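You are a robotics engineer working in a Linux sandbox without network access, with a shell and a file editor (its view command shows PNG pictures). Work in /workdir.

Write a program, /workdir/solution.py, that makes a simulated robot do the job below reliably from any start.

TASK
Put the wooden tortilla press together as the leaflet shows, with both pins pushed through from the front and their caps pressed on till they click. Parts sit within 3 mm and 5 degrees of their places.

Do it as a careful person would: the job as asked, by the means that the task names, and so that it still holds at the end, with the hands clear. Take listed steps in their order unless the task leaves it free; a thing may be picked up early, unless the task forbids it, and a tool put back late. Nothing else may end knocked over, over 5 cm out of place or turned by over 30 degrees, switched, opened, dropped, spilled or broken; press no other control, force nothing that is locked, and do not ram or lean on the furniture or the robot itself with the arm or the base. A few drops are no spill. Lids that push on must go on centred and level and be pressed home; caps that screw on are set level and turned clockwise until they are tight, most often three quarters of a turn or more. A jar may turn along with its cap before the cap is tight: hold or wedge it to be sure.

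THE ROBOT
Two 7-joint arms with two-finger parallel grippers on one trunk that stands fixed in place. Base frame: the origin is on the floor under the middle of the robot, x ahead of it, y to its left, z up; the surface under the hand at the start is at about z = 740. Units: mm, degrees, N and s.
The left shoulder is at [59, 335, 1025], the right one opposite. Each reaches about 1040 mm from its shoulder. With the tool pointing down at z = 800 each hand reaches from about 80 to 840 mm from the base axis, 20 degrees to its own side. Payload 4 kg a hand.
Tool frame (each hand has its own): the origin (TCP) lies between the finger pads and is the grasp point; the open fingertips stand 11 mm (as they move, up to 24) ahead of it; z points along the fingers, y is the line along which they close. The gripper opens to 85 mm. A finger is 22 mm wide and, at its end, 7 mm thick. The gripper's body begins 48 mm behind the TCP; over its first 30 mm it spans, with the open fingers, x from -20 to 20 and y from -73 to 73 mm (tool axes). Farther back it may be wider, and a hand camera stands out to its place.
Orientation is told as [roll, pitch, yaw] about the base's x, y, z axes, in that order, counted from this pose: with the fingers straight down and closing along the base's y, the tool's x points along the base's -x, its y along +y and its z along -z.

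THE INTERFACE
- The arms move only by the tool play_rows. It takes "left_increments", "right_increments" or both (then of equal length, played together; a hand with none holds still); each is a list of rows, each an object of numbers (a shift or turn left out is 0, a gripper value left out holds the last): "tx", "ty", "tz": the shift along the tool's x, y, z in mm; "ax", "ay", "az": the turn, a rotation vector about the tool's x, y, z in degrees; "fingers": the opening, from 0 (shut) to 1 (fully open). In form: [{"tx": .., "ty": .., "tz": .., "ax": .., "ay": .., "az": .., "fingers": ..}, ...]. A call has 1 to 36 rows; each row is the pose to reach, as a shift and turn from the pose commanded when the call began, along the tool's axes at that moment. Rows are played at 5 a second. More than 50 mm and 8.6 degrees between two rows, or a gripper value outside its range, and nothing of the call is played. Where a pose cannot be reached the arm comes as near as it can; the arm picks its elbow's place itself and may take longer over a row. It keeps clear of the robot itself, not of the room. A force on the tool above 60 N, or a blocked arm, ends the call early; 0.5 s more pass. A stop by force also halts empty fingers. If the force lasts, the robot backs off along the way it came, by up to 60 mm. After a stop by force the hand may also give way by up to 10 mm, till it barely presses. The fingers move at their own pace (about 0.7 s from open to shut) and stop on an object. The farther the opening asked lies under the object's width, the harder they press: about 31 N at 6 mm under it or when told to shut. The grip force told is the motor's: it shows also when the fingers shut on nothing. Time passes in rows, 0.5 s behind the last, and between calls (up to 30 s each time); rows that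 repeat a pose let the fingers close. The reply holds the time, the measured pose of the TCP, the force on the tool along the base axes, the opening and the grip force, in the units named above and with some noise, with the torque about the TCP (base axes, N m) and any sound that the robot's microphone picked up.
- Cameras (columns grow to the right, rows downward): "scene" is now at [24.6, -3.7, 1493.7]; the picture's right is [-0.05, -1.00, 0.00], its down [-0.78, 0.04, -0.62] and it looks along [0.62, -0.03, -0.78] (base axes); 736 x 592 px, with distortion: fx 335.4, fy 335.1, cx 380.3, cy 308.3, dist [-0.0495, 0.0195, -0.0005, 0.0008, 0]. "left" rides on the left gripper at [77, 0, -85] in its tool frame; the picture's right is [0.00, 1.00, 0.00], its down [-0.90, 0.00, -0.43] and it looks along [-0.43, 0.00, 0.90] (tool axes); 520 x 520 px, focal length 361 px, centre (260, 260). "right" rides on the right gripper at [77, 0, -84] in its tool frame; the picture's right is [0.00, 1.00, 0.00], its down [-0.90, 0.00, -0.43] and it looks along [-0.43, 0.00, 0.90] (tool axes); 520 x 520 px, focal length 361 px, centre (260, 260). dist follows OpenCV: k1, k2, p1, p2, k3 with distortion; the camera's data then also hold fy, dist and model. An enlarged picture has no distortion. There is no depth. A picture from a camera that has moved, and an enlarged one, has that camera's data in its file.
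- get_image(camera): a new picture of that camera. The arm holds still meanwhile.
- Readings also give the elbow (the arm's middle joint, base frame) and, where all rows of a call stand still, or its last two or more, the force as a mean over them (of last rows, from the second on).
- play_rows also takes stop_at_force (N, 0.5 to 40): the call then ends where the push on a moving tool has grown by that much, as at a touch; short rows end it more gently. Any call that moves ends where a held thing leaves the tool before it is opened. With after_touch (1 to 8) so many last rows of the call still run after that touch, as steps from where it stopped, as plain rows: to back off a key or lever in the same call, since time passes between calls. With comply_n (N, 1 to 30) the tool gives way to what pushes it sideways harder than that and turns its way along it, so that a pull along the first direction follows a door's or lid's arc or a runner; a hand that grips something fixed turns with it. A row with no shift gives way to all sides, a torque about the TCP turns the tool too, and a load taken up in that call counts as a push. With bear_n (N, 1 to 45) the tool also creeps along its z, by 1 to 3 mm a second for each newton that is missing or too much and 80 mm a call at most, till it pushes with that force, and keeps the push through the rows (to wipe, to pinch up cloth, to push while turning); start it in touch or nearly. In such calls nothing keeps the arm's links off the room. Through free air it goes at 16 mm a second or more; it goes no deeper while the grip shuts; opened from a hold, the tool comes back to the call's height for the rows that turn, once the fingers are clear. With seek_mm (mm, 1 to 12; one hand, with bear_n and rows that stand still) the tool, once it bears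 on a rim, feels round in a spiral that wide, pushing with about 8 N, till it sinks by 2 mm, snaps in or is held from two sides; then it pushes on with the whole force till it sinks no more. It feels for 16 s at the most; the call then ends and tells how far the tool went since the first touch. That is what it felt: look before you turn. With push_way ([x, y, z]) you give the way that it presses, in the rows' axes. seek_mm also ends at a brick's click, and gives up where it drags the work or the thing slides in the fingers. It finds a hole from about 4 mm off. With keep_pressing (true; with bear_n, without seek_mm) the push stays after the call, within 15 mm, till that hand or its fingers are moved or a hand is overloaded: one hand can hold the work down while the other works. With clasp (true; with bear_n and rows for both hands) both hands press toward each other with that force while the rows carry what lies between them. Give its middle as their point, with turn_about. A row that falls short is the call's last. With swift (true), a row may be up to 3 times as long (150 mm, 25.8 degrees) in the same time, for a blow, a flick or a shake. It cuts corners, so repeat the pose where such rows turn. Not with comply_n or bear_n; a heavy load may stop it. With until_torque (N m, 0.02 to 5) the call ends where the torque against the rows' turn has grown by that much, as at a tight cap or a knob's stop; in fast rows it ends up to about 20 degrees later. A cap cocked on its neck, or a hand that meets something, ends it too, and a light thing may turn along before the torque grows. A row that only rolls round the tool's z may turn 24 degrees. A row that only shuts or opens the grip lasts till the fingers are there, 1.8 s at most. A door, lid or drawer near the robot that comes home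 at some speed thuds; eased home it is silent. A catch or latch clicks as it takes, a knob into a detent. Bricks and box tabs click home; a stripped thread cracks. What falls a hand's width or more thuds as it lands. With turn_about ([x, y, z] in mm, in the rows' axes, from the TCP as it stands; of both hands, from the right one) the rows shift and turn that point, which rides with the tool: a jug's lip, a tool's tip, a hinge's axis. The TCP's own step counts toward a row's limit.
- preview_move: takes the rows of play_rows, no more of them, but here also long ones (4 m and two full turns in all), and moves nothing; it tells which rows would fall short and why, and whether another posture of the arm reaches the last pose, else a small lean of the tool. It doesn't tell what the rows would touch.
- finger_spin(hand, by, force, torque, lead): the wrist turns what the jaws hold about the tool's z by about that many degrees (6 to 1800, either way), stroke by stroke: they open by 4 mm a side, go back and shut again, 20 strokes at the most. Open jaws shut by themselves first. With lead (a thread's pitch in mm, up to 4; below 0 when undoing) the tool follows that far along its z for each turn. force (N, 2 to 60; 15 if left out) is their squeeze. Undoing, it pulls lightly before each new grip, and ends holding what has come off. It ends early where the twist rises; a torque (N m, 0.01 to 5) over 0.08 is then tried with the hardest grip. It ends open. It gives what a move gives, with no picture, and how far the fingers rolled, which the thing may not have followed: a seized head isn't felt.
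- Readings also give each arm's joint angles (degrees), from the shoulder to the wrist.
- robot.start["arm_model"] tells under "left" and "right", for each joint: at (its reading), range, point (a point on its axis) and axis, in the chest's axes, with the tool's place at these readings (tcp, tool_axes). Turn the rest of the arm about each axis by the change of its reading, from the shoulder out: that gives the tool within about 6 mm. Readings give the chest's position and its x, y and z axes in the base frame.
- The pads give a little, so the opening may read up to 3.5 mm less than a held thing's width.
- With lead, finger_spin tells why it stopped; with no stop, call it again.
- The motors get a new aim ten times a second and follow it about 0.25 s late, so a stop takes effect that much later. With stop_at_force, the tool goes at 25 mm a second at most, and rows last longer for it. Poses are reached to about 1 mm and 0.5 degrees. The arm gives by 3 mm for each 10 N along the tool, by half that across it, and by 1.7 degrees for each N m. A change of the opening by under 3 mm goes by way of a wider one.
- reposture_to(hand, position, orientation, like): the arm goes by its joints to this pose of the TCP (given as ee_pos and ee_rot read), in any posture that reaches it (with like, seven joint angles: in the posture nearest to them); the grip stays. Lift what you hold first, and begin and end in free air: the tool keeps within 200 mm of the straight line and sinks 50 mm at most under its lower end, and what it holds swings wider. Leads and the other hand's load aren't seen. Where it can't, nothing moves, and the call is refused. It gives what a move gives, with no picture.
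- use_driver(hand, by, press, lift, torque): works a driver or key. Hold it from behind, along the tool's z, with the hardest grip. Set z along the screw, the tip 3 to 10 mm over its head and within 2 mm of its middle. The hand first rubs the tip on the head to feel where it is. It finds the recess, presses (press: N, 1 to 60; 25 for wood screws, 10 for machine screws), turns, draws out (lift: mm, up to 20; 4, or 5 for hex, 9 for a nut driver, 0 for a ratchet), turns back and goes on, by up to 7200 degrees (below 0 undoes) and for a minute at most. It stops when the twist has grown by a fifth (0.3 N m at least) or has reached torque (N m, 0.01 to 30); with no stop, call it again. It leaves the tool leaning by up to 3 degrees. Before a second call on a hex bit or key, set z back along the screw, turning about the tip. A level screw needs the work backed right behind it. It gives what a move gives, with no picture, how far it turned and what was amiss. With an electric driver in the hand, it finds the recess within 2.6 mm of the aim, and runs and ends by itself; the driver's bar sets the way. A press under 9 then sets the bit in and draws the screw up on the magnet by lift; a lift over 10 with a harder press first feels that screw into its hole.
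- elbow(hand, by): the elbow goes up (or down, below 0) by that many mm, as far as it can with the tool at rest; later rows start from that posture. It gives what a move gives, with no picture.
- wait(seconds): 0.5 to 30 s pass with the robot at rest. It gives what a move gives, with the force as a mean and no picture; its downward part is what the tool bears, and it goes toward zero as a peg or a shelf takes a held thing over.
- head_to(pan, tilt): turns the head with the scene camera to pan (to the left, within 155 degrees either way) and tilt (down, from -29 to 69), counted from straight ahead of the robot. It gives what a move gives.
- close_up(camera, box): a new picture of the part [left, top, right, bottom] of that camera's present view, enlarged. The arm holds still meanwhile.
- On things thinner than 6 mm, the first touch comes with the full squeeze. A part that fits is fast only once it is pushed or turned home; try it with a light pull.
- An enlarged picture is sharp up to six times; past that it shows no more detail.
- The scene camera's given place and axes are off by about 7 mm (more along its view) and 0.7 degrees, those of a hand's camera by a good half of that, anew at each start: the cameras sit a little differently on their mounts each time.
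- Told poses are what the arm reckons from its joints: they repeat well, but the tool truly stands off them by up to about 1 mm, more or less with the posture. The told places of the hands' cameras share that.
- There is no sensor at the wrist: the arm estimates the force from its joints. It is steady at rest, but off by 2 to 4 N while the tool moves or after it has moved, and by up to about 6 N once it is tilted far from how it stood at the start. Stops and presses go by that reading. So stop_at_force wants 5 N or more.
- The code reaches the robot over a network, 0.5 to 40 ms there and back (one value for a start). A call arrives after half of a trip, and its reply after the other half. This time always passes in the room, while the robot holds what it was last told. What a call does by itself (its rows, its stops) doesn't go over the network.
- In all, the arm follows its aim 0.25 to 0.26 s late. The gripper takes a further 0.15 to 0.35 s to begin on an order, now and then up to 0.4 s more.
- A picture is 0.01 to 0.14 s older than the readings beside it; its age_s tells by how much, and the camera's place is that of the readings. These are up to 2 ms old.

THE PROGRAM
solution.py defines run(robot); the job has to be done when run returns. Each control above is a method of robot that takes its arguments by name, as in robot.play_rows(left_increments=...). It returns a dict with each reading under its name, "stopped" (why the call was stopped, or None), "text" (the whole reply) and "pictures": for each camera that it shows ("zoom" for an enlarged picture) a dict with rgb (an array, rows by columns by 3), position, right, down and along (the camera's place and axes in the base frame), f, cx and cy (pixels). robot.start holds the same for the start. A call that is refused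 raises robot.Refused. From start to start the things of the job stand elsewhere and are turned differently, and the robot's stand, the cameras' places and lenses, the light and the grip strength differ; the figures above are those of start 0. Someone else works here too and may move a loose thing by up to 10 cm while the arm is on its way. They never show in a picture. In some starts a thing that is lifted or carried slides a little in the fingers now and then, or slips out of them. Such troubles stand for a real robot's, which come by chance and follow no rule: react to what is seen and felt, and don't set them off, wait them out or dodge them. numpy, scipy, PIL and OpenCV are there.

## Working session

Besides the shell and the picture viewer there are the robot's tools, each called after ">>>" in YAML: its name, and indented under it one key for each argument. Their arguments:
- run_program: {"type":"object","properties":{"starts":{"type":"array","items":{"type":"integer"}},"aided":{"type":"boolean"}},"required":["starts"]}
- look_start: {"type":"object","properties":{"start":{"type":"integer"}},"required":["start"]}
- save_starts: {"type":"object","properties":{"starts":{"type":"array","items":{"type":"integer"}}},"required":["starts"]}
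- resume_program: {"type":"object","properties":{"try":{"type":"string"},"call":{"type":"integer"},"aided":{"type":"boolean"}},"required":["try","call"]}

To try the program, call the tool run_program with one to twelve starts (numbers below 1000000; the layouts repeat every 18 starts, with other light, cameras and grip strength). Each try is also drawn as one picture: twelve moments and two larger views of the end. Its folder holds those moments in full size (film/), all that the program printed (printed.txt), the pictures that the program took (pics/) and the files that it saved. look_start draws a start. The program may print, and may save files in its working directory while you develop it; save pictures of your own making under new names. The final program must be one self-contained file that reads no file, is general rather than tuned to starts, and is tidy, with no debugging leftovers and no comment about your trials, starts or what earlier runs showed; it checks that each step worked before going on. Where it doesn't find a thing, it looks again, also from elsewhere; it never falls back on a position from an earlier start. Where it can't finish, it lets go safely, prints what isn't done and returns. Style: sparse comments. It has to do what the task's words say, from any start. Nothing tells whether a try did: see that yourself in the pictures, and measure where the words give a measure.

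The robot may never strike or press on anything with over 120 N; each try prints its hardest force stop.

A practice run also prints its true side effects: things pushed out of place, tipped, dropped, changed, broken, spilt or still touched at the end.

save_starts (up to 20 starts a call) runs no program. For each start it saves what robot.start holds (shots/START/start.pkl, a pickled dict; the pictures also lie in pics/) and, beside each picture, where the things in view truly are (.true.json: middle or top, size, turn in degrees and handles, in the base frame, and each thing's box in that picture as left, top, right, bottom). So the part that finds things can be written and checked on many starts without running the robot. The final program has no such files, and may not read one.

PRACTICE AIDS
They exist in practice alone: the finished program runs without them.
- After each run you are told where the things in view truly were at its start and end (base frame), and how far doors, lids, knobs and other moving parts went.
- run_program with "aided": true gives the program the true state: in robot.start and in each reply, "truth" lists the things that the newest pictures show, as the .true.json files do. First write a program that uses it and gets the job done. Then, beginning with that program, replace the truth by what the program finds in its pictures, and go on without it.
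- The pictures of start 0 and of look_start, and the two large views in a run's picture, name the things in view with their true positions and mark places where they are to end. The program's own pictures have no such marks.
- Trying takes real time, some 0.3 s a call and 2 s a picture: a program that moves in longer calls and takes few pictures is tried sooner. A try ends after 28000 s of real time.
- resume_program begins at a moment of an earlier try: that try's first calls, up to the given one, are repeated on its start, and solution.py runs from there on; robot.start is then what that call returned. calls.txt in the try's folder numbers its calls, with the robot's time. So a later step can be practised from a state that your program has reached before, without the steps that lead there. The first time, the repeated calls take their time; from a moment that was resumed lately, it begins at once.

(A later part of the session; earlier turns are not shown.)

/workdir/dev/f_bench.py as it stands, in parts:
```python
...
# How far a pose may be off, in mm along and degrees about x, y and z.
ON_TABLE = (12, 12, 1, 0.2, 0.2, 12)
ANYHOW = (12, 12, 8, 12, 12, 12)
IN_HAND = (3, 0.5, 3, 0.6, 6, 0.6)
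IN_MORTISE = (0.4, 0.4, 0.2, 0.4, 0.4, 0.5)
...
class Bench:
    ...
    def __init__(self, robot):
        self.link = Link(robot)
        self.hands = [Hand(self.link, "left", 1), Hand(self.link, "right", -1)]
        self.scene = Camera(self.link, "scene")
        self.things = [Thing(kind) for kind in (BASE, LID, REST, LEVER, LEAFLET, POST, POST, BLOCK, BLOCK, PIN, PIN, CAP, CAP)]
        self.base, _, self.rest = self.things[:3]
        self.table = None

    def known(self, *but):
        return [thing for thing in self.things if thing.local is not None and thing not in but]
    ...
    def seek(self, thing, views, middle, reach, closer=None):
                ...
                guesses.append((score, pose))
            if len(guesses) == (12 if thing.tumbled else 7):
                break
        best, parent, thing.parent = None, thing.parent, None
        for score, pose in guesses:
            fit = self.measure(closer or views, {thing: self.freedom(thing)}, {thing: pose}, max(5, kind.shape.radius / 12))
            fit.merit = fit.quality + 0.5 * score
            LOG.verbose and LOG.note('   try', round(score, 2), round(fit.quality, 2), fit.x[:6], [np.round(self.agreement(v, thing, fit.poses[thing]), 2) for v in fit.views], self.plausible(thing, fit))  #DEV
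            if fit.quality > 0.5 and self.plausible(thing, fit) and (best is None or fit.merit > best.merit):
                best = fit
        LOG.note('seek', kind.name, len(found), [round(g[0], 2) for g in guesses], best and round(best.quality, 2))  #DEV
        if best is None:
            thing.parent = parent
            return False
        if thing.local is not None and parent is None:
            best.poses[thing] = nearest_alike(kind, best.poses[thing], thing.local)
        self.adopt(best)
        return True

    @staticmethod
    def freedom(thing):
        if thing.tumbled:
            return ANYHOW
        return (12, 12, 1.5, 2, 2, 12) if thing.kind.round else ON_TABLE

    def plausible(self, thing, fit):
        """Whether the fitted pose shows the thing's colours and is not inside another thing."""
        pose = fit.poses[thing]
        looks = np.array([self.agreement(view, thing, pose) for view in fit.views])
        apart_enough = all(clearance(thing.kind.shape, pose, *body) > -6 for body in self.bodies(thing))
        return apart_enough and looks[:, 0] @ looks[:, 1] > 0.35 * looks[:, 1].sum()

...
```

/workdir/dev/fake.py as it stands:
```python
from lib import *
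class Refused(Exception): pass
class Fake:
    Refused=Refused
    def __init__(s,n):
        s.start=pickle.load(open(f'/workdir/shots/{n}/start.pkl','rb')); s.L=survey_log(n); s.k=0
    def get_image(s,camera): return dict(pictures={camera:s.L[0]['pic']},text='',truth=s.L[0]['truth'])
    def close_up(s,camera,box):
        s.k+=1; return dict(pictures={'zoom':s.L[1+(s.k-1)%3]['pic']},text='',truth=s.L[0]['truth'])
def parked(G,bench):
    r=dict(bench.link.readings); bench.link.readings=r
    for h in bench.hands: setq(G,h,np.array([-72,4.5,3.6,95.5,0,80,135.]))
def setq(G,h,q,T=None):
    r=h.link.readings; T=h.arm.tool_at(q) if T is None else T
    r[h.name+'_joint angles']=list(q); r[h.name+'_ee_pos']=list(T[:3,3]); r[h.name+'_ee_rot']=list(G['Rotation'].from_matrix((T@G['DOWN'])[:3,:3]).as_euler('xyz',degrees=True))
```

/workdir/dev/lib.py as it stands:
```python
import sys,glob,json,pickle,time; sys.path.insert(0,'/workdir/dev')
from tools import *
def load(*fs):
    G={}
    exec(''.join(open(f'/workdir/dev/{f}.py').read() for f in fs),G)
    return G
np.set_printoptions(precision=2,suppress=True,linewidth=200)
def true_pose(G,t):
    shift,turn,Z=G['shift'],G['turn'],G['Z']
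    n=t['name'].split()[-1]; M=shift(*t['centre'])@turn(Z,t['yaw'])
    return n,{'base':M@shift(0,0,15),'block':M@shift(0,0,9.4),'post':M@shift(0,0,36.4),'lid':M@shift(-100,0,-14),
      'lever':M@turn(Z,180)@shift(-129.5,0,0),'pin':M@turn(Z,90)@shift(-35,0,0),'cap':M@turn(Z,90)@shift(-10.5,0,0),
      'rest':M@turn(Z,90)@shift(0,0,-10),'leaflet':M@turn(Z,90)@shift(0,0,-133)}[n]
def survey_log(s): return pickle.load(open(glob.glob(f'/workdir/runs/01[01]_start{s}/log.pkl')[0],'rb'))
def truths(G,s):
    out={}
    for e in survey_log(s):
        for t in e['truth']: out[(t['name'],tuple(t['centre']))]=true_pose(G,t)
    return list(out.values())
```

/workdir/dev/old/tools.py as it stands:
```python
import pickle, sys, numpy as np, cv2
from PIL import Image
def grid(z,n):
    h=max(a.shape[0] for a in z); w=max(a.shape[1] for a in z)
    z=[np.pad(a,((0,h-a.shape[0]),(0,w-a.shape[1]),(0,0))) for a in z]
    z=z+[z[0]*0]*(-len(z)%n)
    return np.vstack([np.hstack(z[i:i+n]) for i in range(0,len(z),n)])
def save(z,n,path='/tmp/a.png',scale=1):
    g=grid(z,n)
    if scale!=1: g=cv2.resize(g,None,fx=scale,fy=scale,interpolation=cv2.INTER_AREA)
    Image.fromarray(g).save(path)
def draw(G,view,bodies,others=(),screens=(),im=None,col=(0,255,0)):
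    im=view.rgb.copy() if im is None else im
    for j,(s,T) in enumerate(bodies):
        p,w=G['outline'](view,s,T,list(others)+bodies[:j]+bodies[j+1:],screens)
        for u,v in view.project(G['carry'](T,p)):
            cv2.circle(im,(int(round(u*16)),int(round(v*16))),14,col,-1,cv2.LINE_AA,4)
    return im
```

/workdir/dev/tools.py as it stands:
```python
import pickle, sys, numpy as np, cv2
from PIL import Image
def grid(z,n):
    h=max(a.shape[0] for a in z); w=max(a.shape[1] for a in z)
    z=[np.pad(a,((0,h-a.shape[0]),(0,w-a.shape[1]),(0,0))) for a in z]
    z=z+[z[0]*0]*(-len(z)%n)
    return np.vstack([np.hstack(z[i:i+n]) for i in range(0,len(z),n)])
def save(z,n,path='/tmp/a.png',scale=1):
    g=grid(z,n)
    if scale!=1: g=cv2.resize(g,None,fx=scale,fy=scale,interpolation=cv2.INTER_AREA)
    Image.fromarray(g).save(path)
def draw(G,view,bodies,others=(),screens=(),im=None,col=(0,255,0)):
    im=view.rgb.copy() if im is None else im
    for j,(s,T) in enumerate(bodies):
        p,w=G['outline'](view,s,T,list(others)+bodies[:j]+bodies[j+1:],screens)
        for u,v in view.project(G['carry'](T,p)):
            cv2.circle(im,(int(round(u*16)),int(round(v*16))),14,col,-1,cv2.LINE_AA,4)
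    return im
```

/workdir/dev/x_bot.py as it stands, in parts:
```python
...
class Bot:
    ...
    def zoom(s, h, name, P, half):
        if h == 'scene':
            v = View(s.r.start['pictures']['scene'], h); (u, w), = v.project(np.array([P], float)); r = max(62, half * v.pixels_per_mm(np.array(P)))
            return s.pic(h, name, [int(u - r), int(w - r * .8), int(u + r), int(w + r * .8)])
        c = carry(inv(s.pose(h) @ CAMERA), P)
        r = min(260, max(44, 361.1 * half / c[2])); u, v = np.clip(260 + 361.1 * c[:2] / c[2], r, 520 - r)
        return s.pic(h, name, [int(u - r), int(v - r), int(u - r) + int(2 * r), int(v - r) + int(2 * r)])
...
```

View /workdir/start0/pics/000_scene.png

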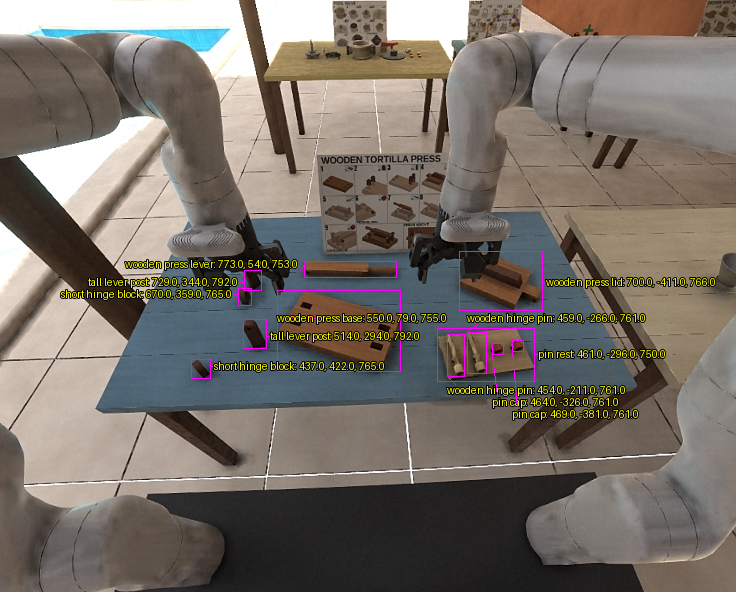

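```bash
cd /workdir/dev; cat > /tmp/q.py <<'E'
from lib import *
for s in range(18):
    L=survey_log(s)
    t=[t for t in L[0]['truth'] if t['name'].endswith('base')][0]
    print(s,t['centre'],t['yaw'],'bearing',round(np.degrees(np.arctan2(t['centre'][1],t['centre'][0]))))
print(t)
print(open(glob.glob('/workdir/shots/0/pics/*scene*.true.json')[0]).read()[:1500])
E
python3 /tmp/q.py 2>&1 || PYTHONPATH=. python3 /tmp/q.py; ls /workdir/runs/002_start0/pics | head -30
```

```text
Traceback (most recent call last):
  File "/tmp/q.py", line 1, in <module>
    from lib import *
ModuleNotFoundError: No module named 'lib'
000_left.json
000_left.png
000_right.json
000_right.png
000_scene.json
000_scene.png
001_zoom.json
001_zoom.png
002_zoom.json
002_zoom.png
003_zoom.json
003_zoom.png
004_zoom.json
004_zoom.png
005_zoom.json
005_zoom.png
006_zoom.json
006_zoom.png
007_zoom.json
007_zoom.png
008_zoom.json
008_zoom.png
009_zoom.json
009_zoom.pngTraceback (most recent call last):
  File "/tmp/q.py", line 1, in <module>
    from lib import *
  File "/workdir/dev/lib.py", line 2, in <module>
    from tools import *
  File "/workdir/dev/tools.py", line 1, in <module>
    import pickle, sys, numpy as np, cv2
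ModuleNotFoundError: No module named 'cv2'
```

```bash
cd /workdir/dev; echo $PYTHONPATH; which python python3; cp /tmp/q.py /workdir/dev/q.py; python3 q.py
```

```text
/bin/python
/bin/python3
0 [550.0, 79.0, 755.0] 68.0 bearing 8
1 [607.0, -6.0, 755.0] 67.0 bearing -1
2 [471.0, 90.0, 755.0] 85.0 bearing 11
3 [450.0, -22.0, 755.0] -81.0 bearing -3
4 [641.0, -45.0, 755.0] -159.0 bearing -4
5 [614.0, -87.0, 755.0] 4.0 bearing -8
6 [628.0, 54.0, 755.0] 29.0 bearing 5
7 [498.0, -84.0, 755.0] -90.0 bearing -10
8 [720.0, -21.0, 755.0] 89.0 bearing -2
9 [741.0, -104.0, 755.0] -102.0 bearing -8
10 [426.0, 69.0, 755.0] -180.0 bearing 9
11 [649.0, -64.0, 755.0] 106.0 bearing -6
12 [642.0, -120.0, 755.0] 12.0 bearing -11
13 [684.0, 70.0, 755.0] -76.0 bearing 6
14 [585.0, -6.0, 755.0] 4.0 bearing -1
15 [484.0, 11.0, 755.0] -31.0 bearing 1
16 [469.0, 14.0, 755.0] 97.0 bearing 2
17 [597.0, -118.0, 755.0] 12.0 bearing -11
{'name': 'wooden press base', 'centre': [597.0, -118.0, 755.0], 'size': [290.0, 160.0, 30.0], 'yaw': 12.0, 'tilt': 0, 'foot_top_z': [740.0, 770.0]}
{"time_s": 0.0, "things": [{"name": "wooden press base", "centre": [550.0, 79.0, 755.0], "size": [290.0, 160.0, 30.0], "yaw": 68.0, "tilt": 0, "foot_top_z": [740.0, 770.0], "box": [277, 290, 400, 371]}, {"name": "short hinge block", "centre": [437.0, 422.0, 765.0], "size": [30.0, 18.0, 49.0], "yaw": 44.0, "tilt": 0, "foot_top_z": [740.0, 789.0], "box": [191, 359, 210, 378]}, {"name": "tall lever post", "centre": [514.0, 294.0, 792.0], "size": [30.0, 18.0, 103.0], "yaw": 92.0, "tilt": 0, "foot_top_z": [740.0, 843.0], "box": [243, 319, 266, 348]}, {"name": "short hinge block", "centre": [670.0, 359.0, 765.0], "size": [30.0, 18.0, 49.0], "yaw": -4.0, "tilt": 0, "foot_top_z": [740.0, 789.0], "box": [238, 288, 251, 305]}, {"name":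 "tall lever post", "centre": [729.0, 344.0, 792.0], "size": [30.0, 18.0, 103.0], "yaw": 138.0, "tilt": 0, "foot_top_z": [740.0, 843.0], "box": [244, 270, 261, 290]}, {"name": "wooden press lid", "centre": [700.0, -411.0, 766.0], "size": [224.0, 160.0, 53.0], "yaw": 55.0, "tilt": 0, "foot_top_z": [740.0, 793.0], "box": [459, 251, 542, 310]}, {"name": "wooden press lever", "centre": [773.0, 54.0, 753.0], "size": [285.0, 40.0, 26.0], "yaw": 85.0, "tilt": 0, "foot_top_z": [740.0, 766.0], "box": [304, 261, 396, 277]}, {"name": "wooden hinge pin", "centre": [454.0, -211.0, 761.0], "size": [22.0, 22.0, 114.0], "yaw": -85.0, "tilt": 90, "foot_top_z": [750.0, 772.0], "box": [447, 334, 464, 376]}, {"name": "wooden hinge pin", "centre": [459.0, -266.0, 761.0], "siz
```

```bash
cd /workdir/dev; rm q.py; python3 - <<'E'
from tools import *
import glob
z=[np.array(Image.open(f).convert('RGB')) for f in sorted(glob.glob('/workdir/runs/002_start0/pics/*zoom.png'))[:6]]
save(z,3,scale=0.7)
E
```

```text
(no output)
```

View /tmp/a.png

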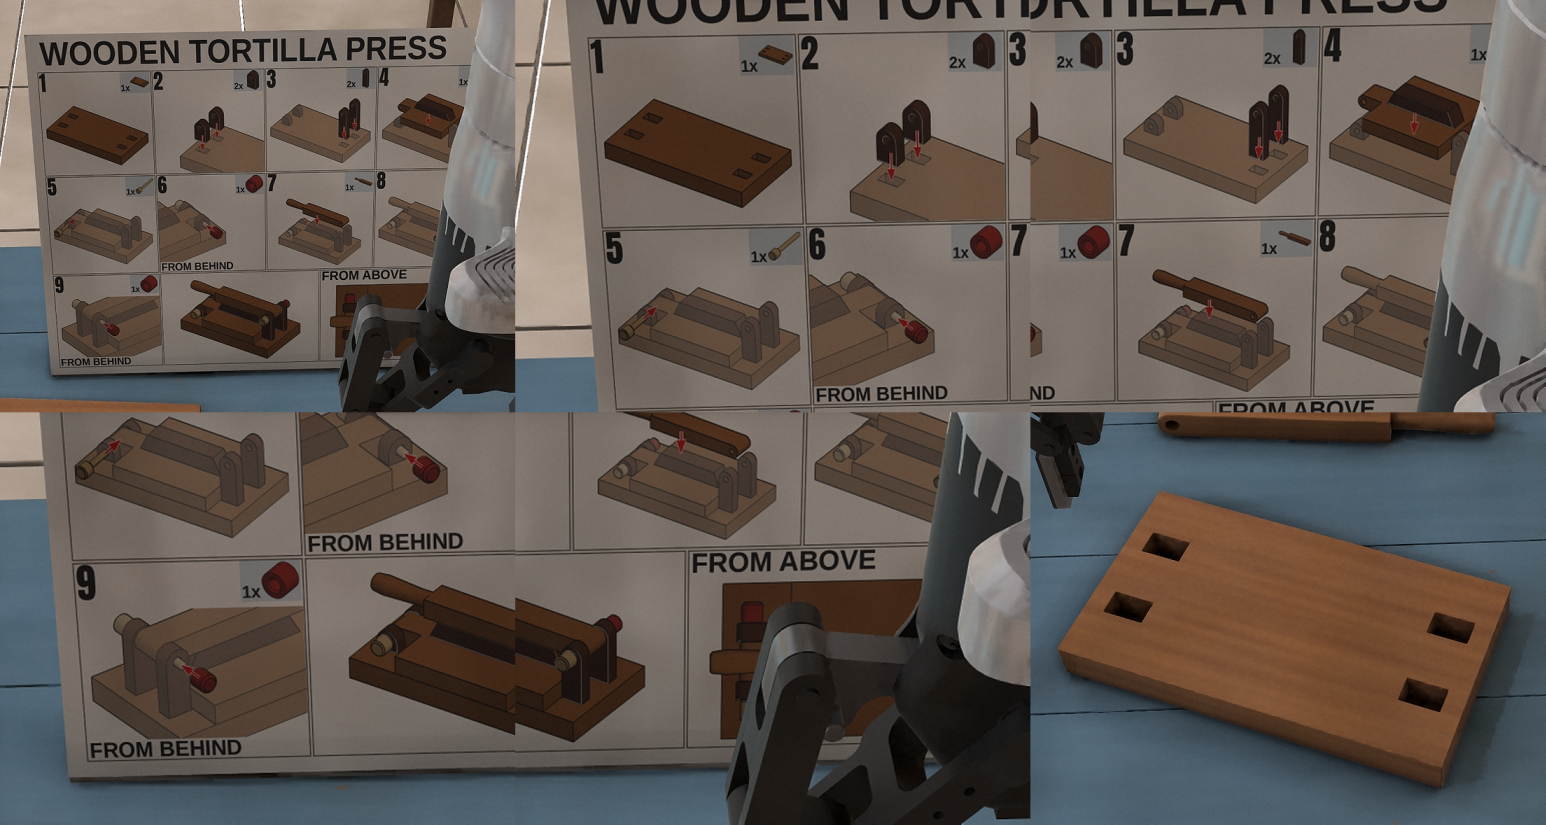

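```bash
cd /workdir/dev; python3 - <<'E'
s=open('f_bench.py').read()
s=s.replace("""ON_TABLE = (12, 12, 1, 0.2, 0.2, 12)
""","""ON_TABLE = (12, 12, 1, 0.2, 0.2, 12)
ROUGHLY = (12, 12, 8, 1, 1, 12)
""")
s=s.replace("""    @staticmethod
    def freedom(thing):
        if thing.tumbled:
            return ANYHOW
""","""    def freedom(self, thing):
        if thing.tumbled:
            return ANYHOW
        if not self.calibrated or thing.kind is LEAFLET:
            return ROUGHLY
""")
s=s.replace("""        self.table = None

""","""        self.table, self.calibrated = None, False

""")
s=s.replace("if fit.quality > 0.5 and self.plausible","if fit.quality > (0.3 if kind is LEAFLET else 0.5) and self.plausible")
open('f_bench.py','w').write(s)
E
(python3 t_survey.py 1 3 17 0 2 4 5 6 7 > /tmp/o1.txt 2>&1 &) ; python3 t_survey.py 8 9 10 11 12 13 14 15 16 | cut -c1-170; sleep 10; cut -c1-170 /tmp/o1.txt
```

```text
8 bas 8,1 | lid 10,1 | res (491,-352,-2) | lev 7,1 | lea (991,-63,1) | pos 8,3 | pos 11,1 | blo 12,10 | blo 8,2 56.2 [array([-0.26, -0.12], dtype=float32), array([-0.2 , 
9 bas 19,1 | lid 21,1 | res (548,-376,-1) | lev 18,1 | lea (1038,-37,175) | pos 18,2 | pos 15,2 | blo 16,1 | blo 20,5 39.4 [array([-0.32, -0.21], dtype=float32), array([-
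10 bas 10,1 | lid 11,1 | res (356,-264,-2) | lev 13,0 | lea (836,-13,176) | pos 12,7 | pos 17,8 | blo 14,2 | blo 12,1 51.0 [array([-0.24, -0.14], dtype=float32), array([-
11 bas 11,0 | lid 18,1 | res (580,-371,16) | lev 10,1 | lea (1019,-55,170) | pos 9,7 | pos 7,4 | blo 9,3 | blo 8,4 52.7 [array([-0.28, -0.15], dtype=float32), array([-0.2
12 bas 12,1 | lid 8,1 | res (507,-376,-4) | lev 11,0 | lea (935,-61,-1) | pos 12,1 | pos 11,2 | blo 11,2 | blo 12,4 48.9 [array([-0.3 , -0.18], dtype=float32), array([-0.
13 bas 9,1 | lid 7,1 | res (483,-310,-6) | lev 10,1 | lea (943,69,5) | pos 13,1 | pos 12,1 | blo 14,4 | blo 8,2 48.4 [array([-0.28, -0.17], dtype=float32), array([-0.24, 
14 bas 3,1 | lid 5,1 | res (459,-252,-13) | lev 2,0 | lea (886,89,2) | pos 4,16 | pos 3,10 | blo 4,4 | blo 4,0 54.5 [array([-0.28, -0.18], dtype=float32), array([-0.25, -
15 bas 13,0 | lid 13,0 | res (322,-276,1) | lev 12,1 | lea (823,21,3) | pos 15,3 | pos 14,3 | blo 11,1 | blo 14,3 55.5 [array([-0.28, -0.16], dtype=float32), array([-0.25
16 bas 12,0 | lid 13,1 | res (346,-282,-5) | lev 12,0 | lea (772,110,169) | pos 12,3 | pos 11,5 | blo 12,2 | blo 13,2 54.3 [array([-0.22, -0.13], dtype=float32), array([-
1 bas 24,1 | lid 29,1 | res (457,-316,-13) | lev 23,1 | lea (933,-30,173) | pos 21,2 | pos 22,2 | blo 24,1 | blo 20,1 55.9 [array([-0.18, -0.11], dtype=float32), array([-
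3 bas 5,0 | lid 7,0 | res (374,-354,14) | lev 6,1 | lea (758,-70,1) | pos 5,3 | pos 6,3 | blo 5,4 | blo 6,2 48.4 [array([-0.21, -0.1 ], dtype=float32), array([-0.26, -0.1
17 bas 10,0 | lid 12,0 | res (397,-385,5) | lev 7,1 | lea (904,-88,-2) | pos 4,10 | pos 4,3 | blo 6,5 | blo 5,3 51.4 [array([-0.27, -0.16], dtype=float32), array([-0.23, 
0 bas 2,1 | lid 3,0 | res (462,-295,5) | lev 2,0 | lea (957,-69,-0) | pos 2,3 | pos 3,4 | blo 1,2 | blo 1,0 46.6 [array([-0.2 , -0.12], dtype=float32), array([-0.18, -0.1
2 bas 16,1 | lid 19,1 | res (500,-238,7) | lev 11,1 | lea (865,215,12) | pos 9,4 | pos 5,2 | blo 6,4 | blo 3,8 50.7 [array([-0.19, -0.08], dtype=float32), array([-0.19, -
4 bas 11,1 | lid 15,1 | res (478,-334,1) | lev 8,0 | lea (953,-59,-1) | pos 5,4 | pos 5,8 | blo 7,6 | blo 5,2 50.0 [array([-0.23, -0.16], dtype=float32), array([-0.22, -0
5 bas 3,1 | lid 4,1 | res (513,-401,7) | lev 3,0 | lea (933,-74,7) | pos 3,5 | pos 4,11 | blo 2,0 | blo 4,1 50.1 [array([-0.29, -0.17], dtype=float32), array([-0.17, -0.1
6 bas 6,0 | lid 10,1 | res (492,-285,1) | lev 7,0 | lea (1002,3,1) | pos 8,10 | pos 7,65 | blo 6,5 | blo 6,8 54.3 [array([-0.22, -0.12], dtype=float32), array([-0.25, -0.
7 bas 5,0 | lid 10,0 | res (376,-401,-18) | lev 5,0 | lea (756,35,3) | pos 3,4 | pos 6,2 | blo 6,7 | blo 5,4 54.2 [array([-0.27, -0.18], dtype=float32), array([-0.2 , -0.
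```

```bash
cd /workdir; ls runs/009_start21 runs/009_start21/pics | head -70; tail -60 runs/009_start21/solution.py; cat runs/009_start21/printed.txt | cut -c1-200 | tail -40
```

```text
runs/009_start21:
calls.txt
film
film.png
log.pkl
pics
printed.txt
solution.py

runs/009_start21/pics:
140_zoom.json
140_zoom.png
147_zoom.json
147_zoom.png
149_scene.json
149_scene.png
161_right.json
161_right.png
162_left.json
162_left.png
163_scene.json
163_scene.png
181_right.json
181_right.png
182_left.json
182_left.png
185_scene.json
185_scene.png
197_scene.json
197_scene.png
198_zoom.json
198_zoom.png
            return s.pic(h, name, [int(u - r), int(w - r * .8), int(u + r), int(w + r * .8)])
        c = carry(inv(s.pose(h) @ CAMERA), P)
        r = min(260, max(44, 361.1 * half / c[2])); u, v = np.clip(260 + 361.1 * c[:2] / c[2], r, 520 - r)
        return s.pic(h, name, [int(u - r), int(v - r), int(u - r) + int(2 * r), int(v - r) + int(2 * r)])
    def view(s, h, name, P, dist, yaw, tilt, half):
        T = shift(*P) @ turn(Z, yaw) @ turn(Y, 25.46 - tilt) @ DOWN
        T = shift(*(-(T @ CAMERA)[:3, 2] * dist - T[:3, :3] @ CAMERA[:3, 3])) @ T
        if s.jump(h, T): return s.zoom(h, name, P, half)
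def up(T, z): return shift(0, 0, z) @ T
B = shift(449.4, -22.9, 770) @ turn(Z, -81.1)
def truth(b, name):
    r = b.r.get_image(camera='scene')
    print('   truth', [(t['name'].split()[-1], t['centre'], t['yaw'], t['tilt']) for t in r['truth'] if t['name'].split()[-1] in name])
def best(b, h, P, Q, Gs, alts=(np.eye(4),)):
    def c(T):
        q = b.arm[h].postures(T); return b.arm[h].strain(q).min() if len(q) else 99
    return min(((G, Q @ S) for G in Gs for S in alts), key=lambda a: c(P @ a[0]) + c(a[1] @ a[0]) + apart(P, a[1])[1] / 200)
def pick(b, h, T, w):
    b.jump(h, up(T, 160)); b.go(h, up(T, 160), f=(w + 18) / 85, hold=3); b.go(h, up(T, 20)); b.go(h, T, step=5, stop_at_force=10)
    b.go(h, b.cmd[h], f=0, hold=5); b.say(h, 'grip'); b.go(h, up(T, 160)); b.say(h, 'lift')
def press(b, h, T0, way, dists):
    for d in dists:
        b.go(h, shift(*(way * d)) @ T0, step=2, hold=3, stop_at_force=35)
        print('  cmd', d, 'is', round((b.pose(h)[:3, 3] - T0[:3, 3]) @ way, 1), 'F', b.last[h + '_ft_force'], b.last[h+'_wrist_torque'], 'w', b.last[h + '_width'], [e for e in b.extra()[1:] if 'mean' not in e])
        if b.last['stopped']: break
def release(b, h, w):
    b.go(h, b.pose(h), f=(w + 12) / 85, hold=4); b.go(h, up(b.pose(h), 30), step=10); b.go(h, up(b.pose(h), 130))
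FL = (np.eye(4), turn(Z, 180))
ARM_MODEL = {'left': {'at': [-6.75, 30.56, -40.01, 83.33, 19.93, 73.34, 144.97], 'range': [[-175.0, 175.0], [-126.0, 126.0], [-175.0, 175.0], [2.0, 145.0], [-175.0, 175.0], [-117.0, 117.0], [-175.0, 175.0]], 'point': [[60.0, 330.0, -128.4], [59.4, 335.3, 0.0], [164.8, 354.2, 181.2], [268.1, 361.6, 364.4], [428.6, 241.6, 306.7], [511.6, 183.2, 276.4], [511.5, 183.0, 108.9]], 'axis': [[0.0, 0.0, -1.0], [-0.1176, 0.9931, 0.0], [0.5048, 0.0598, 0.8611], [0.4598, 0.8257, -0.3269], [0.7843, -0.5502, -0.2867], [0.5742, 0.8187, -0.0004], [-0.0002, -0.0003, -1.0]], 'slides': [False, False, False, False, False, False, False], 'tcp': [511.5, 182.9, -33.1], 'tool_axes': [[-1.0, 0.0002, 0.0002], [0.0002, 1.0, -0.0003], [-0.0002, -0.0003, -1.0]]}, 'right': {'at': [-29.89, 21.83, -71.62, 87.64, 20.83, 85.44, 137.86], 'range': [[-175.0, 175.0], [-126.0, 126.0], [-175.0, 175.0], [2.0, 145.0], [-175.0, 175.0], [-117.0, 117.0], [-175.0, 175.0]], 'point': [[60.0, -330.0, -128.4], [57.3, -334.7, 0.0], [122.0, -379.2, 195.3], [185.9, -413.6, 392.8], [336.2, -269.7, 378.6], [414.4, -198.8, 370.3], [414.5, -198.8, 202.8]], 'axis': [[0.0, 0.0, 1.0], [0.4984, 0.867, 0.0], [-0.3224, 0.1853, -0.9283], [-0.6065, 0.7124, 0.3529], [-0.7394, -0.6686, 0.0789], [-0.6708, 0.7416, -0.0017], [-0.0016, 0.0009, 1.0]], 'slides': [False, False, False, False, False, False, False], 'tcp': [414.8, -198.9, 60.8], 'tool_axes': [[-1.0, 0.0002, -0.0016], [0.0002, 1.0, -0.0009], [0.0016, -0.0009, -1.0]]}}
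def run(robot):
    b = Bot(robot)
    h='right'
    pin=shift(396.4,86.2,782.2)@turn(Z,8.2); way=pin[:3,0]
    P=shift(369.0,-383.0,760.7)@turn(Z,13.9); Q=pin@shift(78)
    G=shift(14,0,24.5)@turn(Z,180)@DOWN
    T=P@G
    b.jump(h, up(T, 160)); b.go(h, up(T, 160), f=30 / 85, hold=3); b.go(h, up(T, 10))
    press(b,h,T,-Z,[-2,0,2,3])
    z=b.pose(h)[2,3]; T=up(T,z+0.6-T[2,3]); b.go(h,T,hold=2)
    b.go(h, T, f=0, hold=5); b.say(h, 'grip'); b.zoom(h,'cap',carry(P,[10,0,0]),30)
    T=shift(*(P[:3,0]*20))@up(T,1); b.go(h,T,step=5); b.say(h,'slid');b.go(h,up(T,-1)); b.go(h,up(T,-1),f=26/85,hold=4)
    T=up(T,-10); b.go(h,T,step=3); b.go(h,T,f=0,hold=5); b.say(h,'regrip'); b.zoom(h,'cap',carry(P,[30,0,0]),30)
    b.go(h,up(T,160)); truth(b,'cap rest')
    G=inv(P@shift(20))@T; print(G)
    # backstop
    L=pin@shift(-22,0,3)@turn(Y,-30)@shift(-11,0,24)@DOWN
    L=min([L,L@turn(Z,180)],key=lambda T:T[2,0]*-1)
    b.jump('left',up(shift(*(-20*way))@L,120)); b.go('left',b.cmd['left'],f=0,hold=5); b.go('left',shift(*(-20*way))@L)
    press(b,'left',L,way,[-8,-4,-2,-1,0])
    T=Q@G
    b.jump(h,up(shift(*(24*way))@T,100)); b.go(h,shift(*(24*way))@T); b.pic(h,'cap'); b.pic('left','cap'); b.zoom('scene','both',pin[:3,3]+40*way,200) if 'scene' in robot.start['pictures'] else b.pic('scene','both')
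    for d in [-18,-15,-12,-9,-6,-4,-2,0,2,4,6,8,10,12,14,16]:
        press(b,h,T,-way,[d]); print('        left',b.last['left_ft_force'],round((b.pose('left')[:3,3]-L[:3,3])@way,1))
        if 'click' in b.last['text']: break
    b.pic(h,'cap'); b.pic('left','cap')
    b.go('left',shift(*(-10*way))@b.pose('left')); b.go('left',up(b.cmd['left'],60)); truth(b,'cap pin base')
    b.go(h,b.pose(h)); T=b.pose(h); print('pull')
    press(b,h,T,way,[2,4,6,10]); release(b,h,22); b.go('left',up(shift(-50,200,100)@b.cmd['left'],60)); b.go('right',up(shift(-50,-300,100)@b.cmd['right'],60));truth(b,'cap pin base block')
    b.pic('scene','end',[300,250,440,362])
    b.save()
jump right [ 35.2  43.6 -43.  -59.3  35.2  26.7 -75.7] dq 2.0 miss [0.7 0.2] dt 4.5 []
  cmd -18 is -18.0 F [1.5, 0.7, -0.6] [-0.19, 0.19, 0.19] w 21.8 []
        left [1.0, 0.2, -0.1] -0.0
  cmd -15 is -14.9 F [2.1, 0.6, -0.7] [-0.19, 0.47, 0.14] w 21.8 []
        left [1.3, -0.1, -0.1] -0.0
  cmd -12 is -12.1 F [2.1, 1.2, -0.1] [-0.35, 0.41, 0.08] w 21.8 []
        left [1.4, 0.0, -0.2] -0.0
  cmd -9 is -9.7 F [1.6, 1.8, -0.6] [-0.35, 0.28, 0.1] w 21.8 []
        left [1.4, -0.1, -0.5] -0.0
  cmd -6 is -6.3 F [0.9, 1.2, -1.0] [-0.17, 0.16, 0.18] w 21.8 []
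        left [1.2, 0.2, 0.3] -0.0
  cmd -4 is -4.4 F [0.0, 0.7, 0.1] [-0.16, 0.22, 0.0] w 21.8 []
        left [0.8, 0.2, 0.0] -0.0
  cmd -2 is -2.3 F [0.6, 0.4, -0.1] [-0.18, 0.01, 0.1] w 21.8 []
        left [0.5, -0.1, 1.3] -0.2
  cmd 0 is -1.0 F [2.5, 0.6, -0.1] [-0.24, 0.08, 0.16] w 21.8 []
        left [-0.9, -0.2, 1.8] -0.6
  cmd 2 is 0.1 F [5.2, 1.5, -1.6] [-0.11, -0.07, 0.01] w 21.8 ['heard: snap']
        left [-3.7, -1.2, 2.6] -0.8
  cmd 4 is 0.4 F [7.4, 1.6, -0.9] [-0.15, -0.07, 0.15] w 21.8 []
        left [-4.1, -1.1, 1.2] -1.4
  cmd 6 is 1.4 F [8.7, 1.9, -1.1] [-0.18, 0.01, 0.19] w 21.8 []
        left [-4.1, -1.3, 0.6] -2.2
  cmd 8 is 2.6 F [10.0, 2.5, -0.8] [-0.02, -0.05, 0.03] w 21.8 []
        left [-6.8, -1.7, 2.3] -3.4
  cmd 10 is 3.0 F [11.3, 2.4, -0.7] [-0.07, 0.0, 0.08] w 21.8 []
        left [-7.4, -1.1, 1.7] -3.7
  cmd 12 is 4.4 F [12.8, 3.3, -0.8] [-0.1, 0.0, 0.05] w 21.8 []
        left [-7.2, -0.9, 2.0] -4.7
  cmd 14 is 5.3 F [14.5, 2.5, -0.9] [-0.05, 0.11, 0.1] w 21.8 []
        left [-8.3, -0.8, 1.7] -5.6
  cmd 16 is 6.3 F [16.4, 4.0, -1.1] [-0.03, 0.03, 0.07] w 21.8 []
        left [-10.8, -1.8, 1.4] -6.4
   truth [('base', [443.0, -24.0, 755.0], -79.0, 0), ('pin', [415.0, 87.0, 782.0], -81.0, 89), ('pin', [367.0, -322.0, 761.0], -76.0, 90), ('cap', [470.0, 96.0, 783.0], -81.0, 89)]
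pull
  cmd 2 is 1.9 F [0.4, -0.7, -0.5] [0.03, 0.23, 0.16] w 21.8 []
  cmd 4 is 2.4 F [-2.4, -1.7, 0.1] [0.06, 0.29, 0.16] w 21.8 []
  cmd 6 is 3.7 F [-4.0, -0.8, 0.6] [-0.06, 0.17, 0.16] w 21.8 []
  cmd 10 is 8.0 F [-4.1, -1.0, 0.8] [-0.06, 0.07, -0.03] w 21.8 []
   truth [('base', [446.0, -23.0, 755.0], -80.0, 0), ('block', [396.0, 85.0, 773.0], 100.0, 0), ('block', [456.0, 95.0, 773.0], -81.0, 0), ('pin', [422.0, 89.0, 782.0], -80.0, 90), ('pin', [367.0, -32
```

```bash
cd /workdir/dev; python3 - <<'E'
from tools import *
import glob
z=[np.array(Image.open(f'/workdir/runs/009_start21/pics/{f}.png').convert('RGB')) for f in ['140_zoom','147_zoom','161_right','162_left','181_right','198_zoom']]
save(z,3,scale=0.7)
E
```

```text
(no output)
```

View /tmp/a.png

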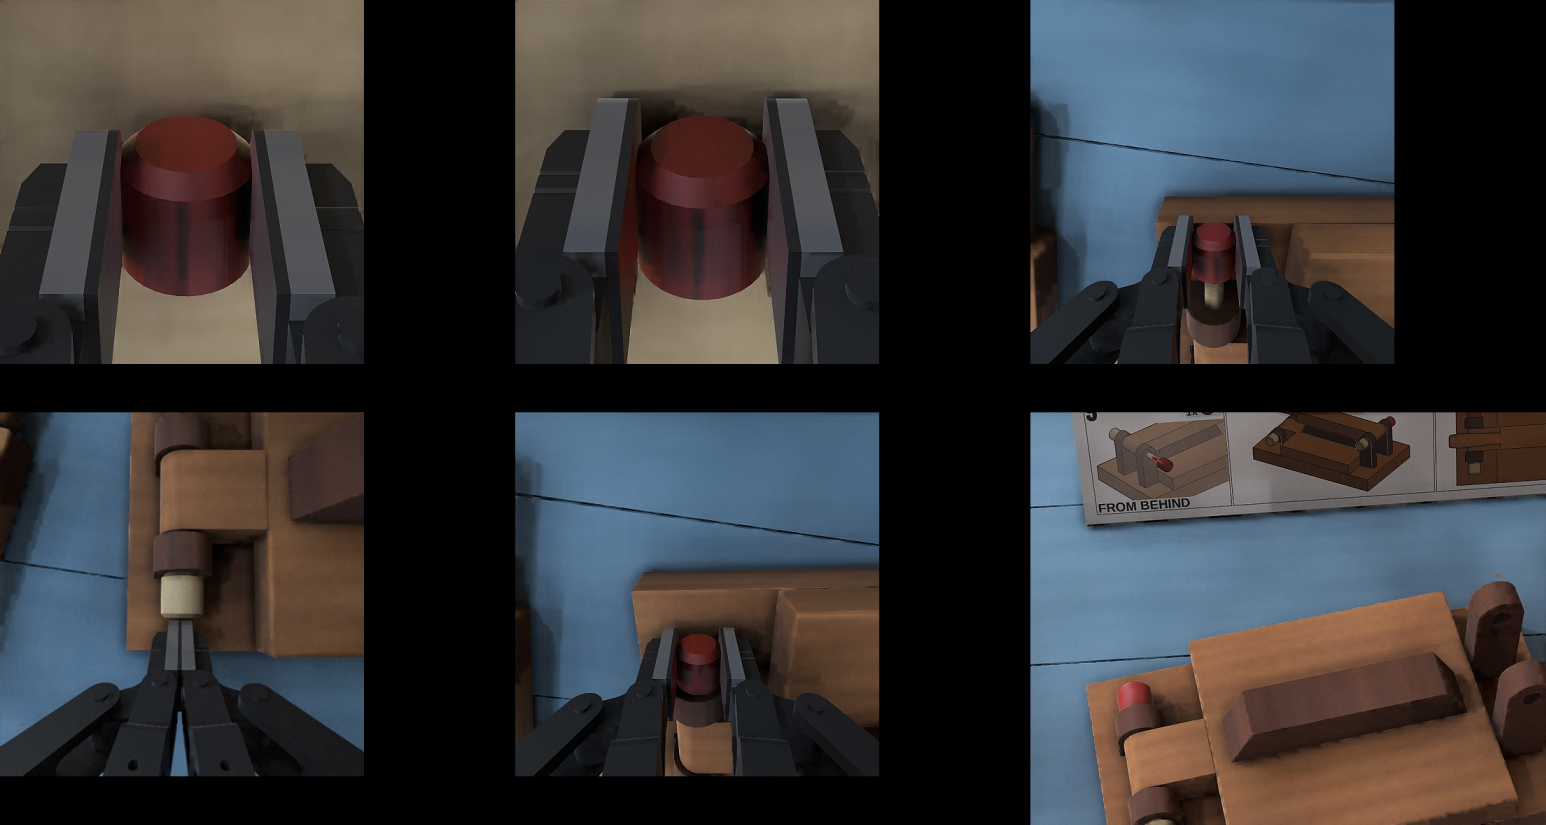

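```bash
cd /workdir; head -22 runs/009_start21/printed.txt | cut -c1-220; echo; grep -n -i -B1 -A6 "cap" runs/008_start21/printed.txt | cut -c1-200 | head -50; tail -22 runs/008_start21/solution.py | cut -c1-260
```

```text
jump right [-32.6 -34.2  55.7  39.8 -35.8 -23.7 -87.1] dq 2.5 miss [0.9 0.1] dt 5.0 []
  cmd -2 is -1.7 F [0.6, -1.2, 0.7] [0.13, 0.02, -0.06] w 30.3 []
  cmd 0 is 0.6 F [0.7, -0.4, 0.8] [0.0, 0.19, 0.11] w 30.3 []
  cmd 2 is 1.5 F [-0.2, 0.2, -0.1] [-0.08, 0.11, 0.01] w 30.3 []
  cmd 3 is 1.9 F [1.0, 0.2, 1.7] [-0.03, 0.22, 0.03] w 30.3 []
grip [ 382.9 -379.4  784.8] F [1.2, 2.8, 2.2] w 21.1 30.9 ['time: 228.1']
slid [ 402.1 -375.3  784.8] F [-0.5, -0.4, -0.1] w 21.1 31.1 ['time: 229.8']
regrip [ 402.2 -374.7  775.3] F [0.9, 0.0, 1.7] w 21.8 31.3 ['time: 236.1']
   truth [('cap', [398.0, -376.0, 920.0], -76.0, 89), ('cap', [395.0, -434.0, 761.0], -76.0, 90), ('rest', [374.0, -351.0, 750.0], -76.0, 0)]
[[ 1.  -0.  -0.  14. ]
 [-0.  -1.   0.   0. ]
 [-0.   0.  -1.  14.2]
 [ 0.   0.   0.   1. ]]
jump left [  9.9  10.1 -90.7  35.   63.9 -34.4  30. ] dq 1.2 miss [0.7 0.3] dt 4.7 []
  cmd -8 is -8.1 F [-0.5, -0.1, -0.6] [0.1, -0.12, 0.06] w 0.0 []
  cmd -4 is -3.8 F [-1.3, 0.9, 1.6] [-0.09, -0.02, -0.11] w 0.0 []
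  cmd -2 is -2.6 F [-0.3, -0.2, -0.4] [0.1, 0.07, -0.1] w 0.0 []
  cmd -1 is -1.1 F [-0.3, 0.2, 0.5] [-0.08, 0.02, -0.04] w 0.0 []
  cmd 0 is -0.0 F [-0.4, -1.5, 0.7] [0.18, 0.03, 0.04] w 0.0 []
jump right [ 35.2  43.6 -43.  -59.3  35.2  26.7 -75.7] dq 2.0 miss [0.7 0.2] dt 4.5 []
  cmd -18 is -18.0 F [1.5, 0.7, -0.6] [-0.19, 0.19, 0.19] w 21.8 []
        left [1.0, 0.2, -0.1] -0.0

9-regrip [ 402.1 -375.   775.1] F [0.5, 0.2, 1.2] w 21.8 31.2 ['time: 236.4']
10:   truth [('cap', [396.0, -376.0, 921.0], -77.0, 92), ('cap', [393.0, -434.0, 761.0], -76.0, 90), ('rest', [373.0, -351.0, 750.0], -76.0, 0)]
11-[[ 1.  -0.  -0.  14. ]
12- [-0.  -1.   0.   0. ]
13- [-0.   0.  -1.  14.2]
14- [ 0.   0.   0.   1. ]]
15-jump left [   2.2   19.7 -108.9   37.5   77.3  -21.2   12.6] dq 2.6 miss [0.4 0.3] dt 5.5 []
16-  cmd -8 is -10.2 F [-6.8, 1.2, 4.4] [-0.03, 0.18, -0.16] w 0.0 []
--
45-        left [-12.0, -0.4, 6.0] -5.4
46:   truth [('base', [454.0, -22.0, 755.0], -83.0, 0), ('pin', [428.0, 89.0, 783.0], -83.0, 88), ('pin', [366.0, -323.0, 761.0], -76.0, 90), ('cap', [487.0, 97.0, 787.0], -82.0, 87)]
    G=shift(14,0,24.5)@turn(Z,180)@DOWN
    T=P@G
    b.jump(h, up(T, 160)); b.go(h, up(T, 160), f=30 / 85, hold=3); b.go(h, up(T, 10))
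    press(b,h,T,-Z,[-2,0,2,3])
    z=b.pose(h)[2,3]; T=up(T,z+0.6-T[2,3]); b.go(h,T,hold=2)
    b.go(h, T, f=0, hold=5); b.say(h, 'grip'); b.zoom(h,'cap',carry(P,[10,0,0]),30)
    T=shift(*(P[:3,0]*20))@up(T,1); b.go(h,T,step=5); b.say(h,'slid');b.go(h,up(T,-1)); b.go(h,up(T,-1),f=26/85,hold=4)
    T=up(T,-10); b.go(h,T,step=3); b.go(h,T,f=0,hold=5); b.say(h,'regrip'); b.zoom(h,'cap',carry(P,[30,0,0]),30)
    b.go(h,up(T,160)); truth(b,'cap rest')
    G=inv(P@shift(20))@T; print(G)
    # backstop
    L=pin@shift(-22,0,0)@turn(Y,-35)@shift(-11.5,0,0)@shift(0,0,18)@DOWN
    L=min([L,L@turn(Z,180)],key=lambda T:T[2,0]*-1)
    b.jump('left',up(shift(*(-20*way))@L,120)); b.go('left',b.cmd['left'],f=0,hold=5); b.go('left',shift(*(-20*way))@L)
    press(b,'left',L,way,[-8,-4,-2,0,1])
    T=Q@G
    b.jump(h,up(shift(*(24*way))@T,100)); b.go(h,shift(*(24*way))@T); b.pic(h,'cap'); b.pic('left','cap'); b.zoom('scene','both',pin[:3,3]+40*way,200) if 'scene' in robot.start['pictures'] else b.pic('scene','both')
    for d in [-16,-12,-9,-6,-4,-2,0,2,4,6,8,10]:
        press(b,h,T,-way,[d]); print('        left',b.last['left_ft_force'],round((b.pose('left')[:3,3]-L[:3,3])@way,1))
        if 'click' in b.last['text']: break
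    truth(b,'cap pin base')
    b.save()
```

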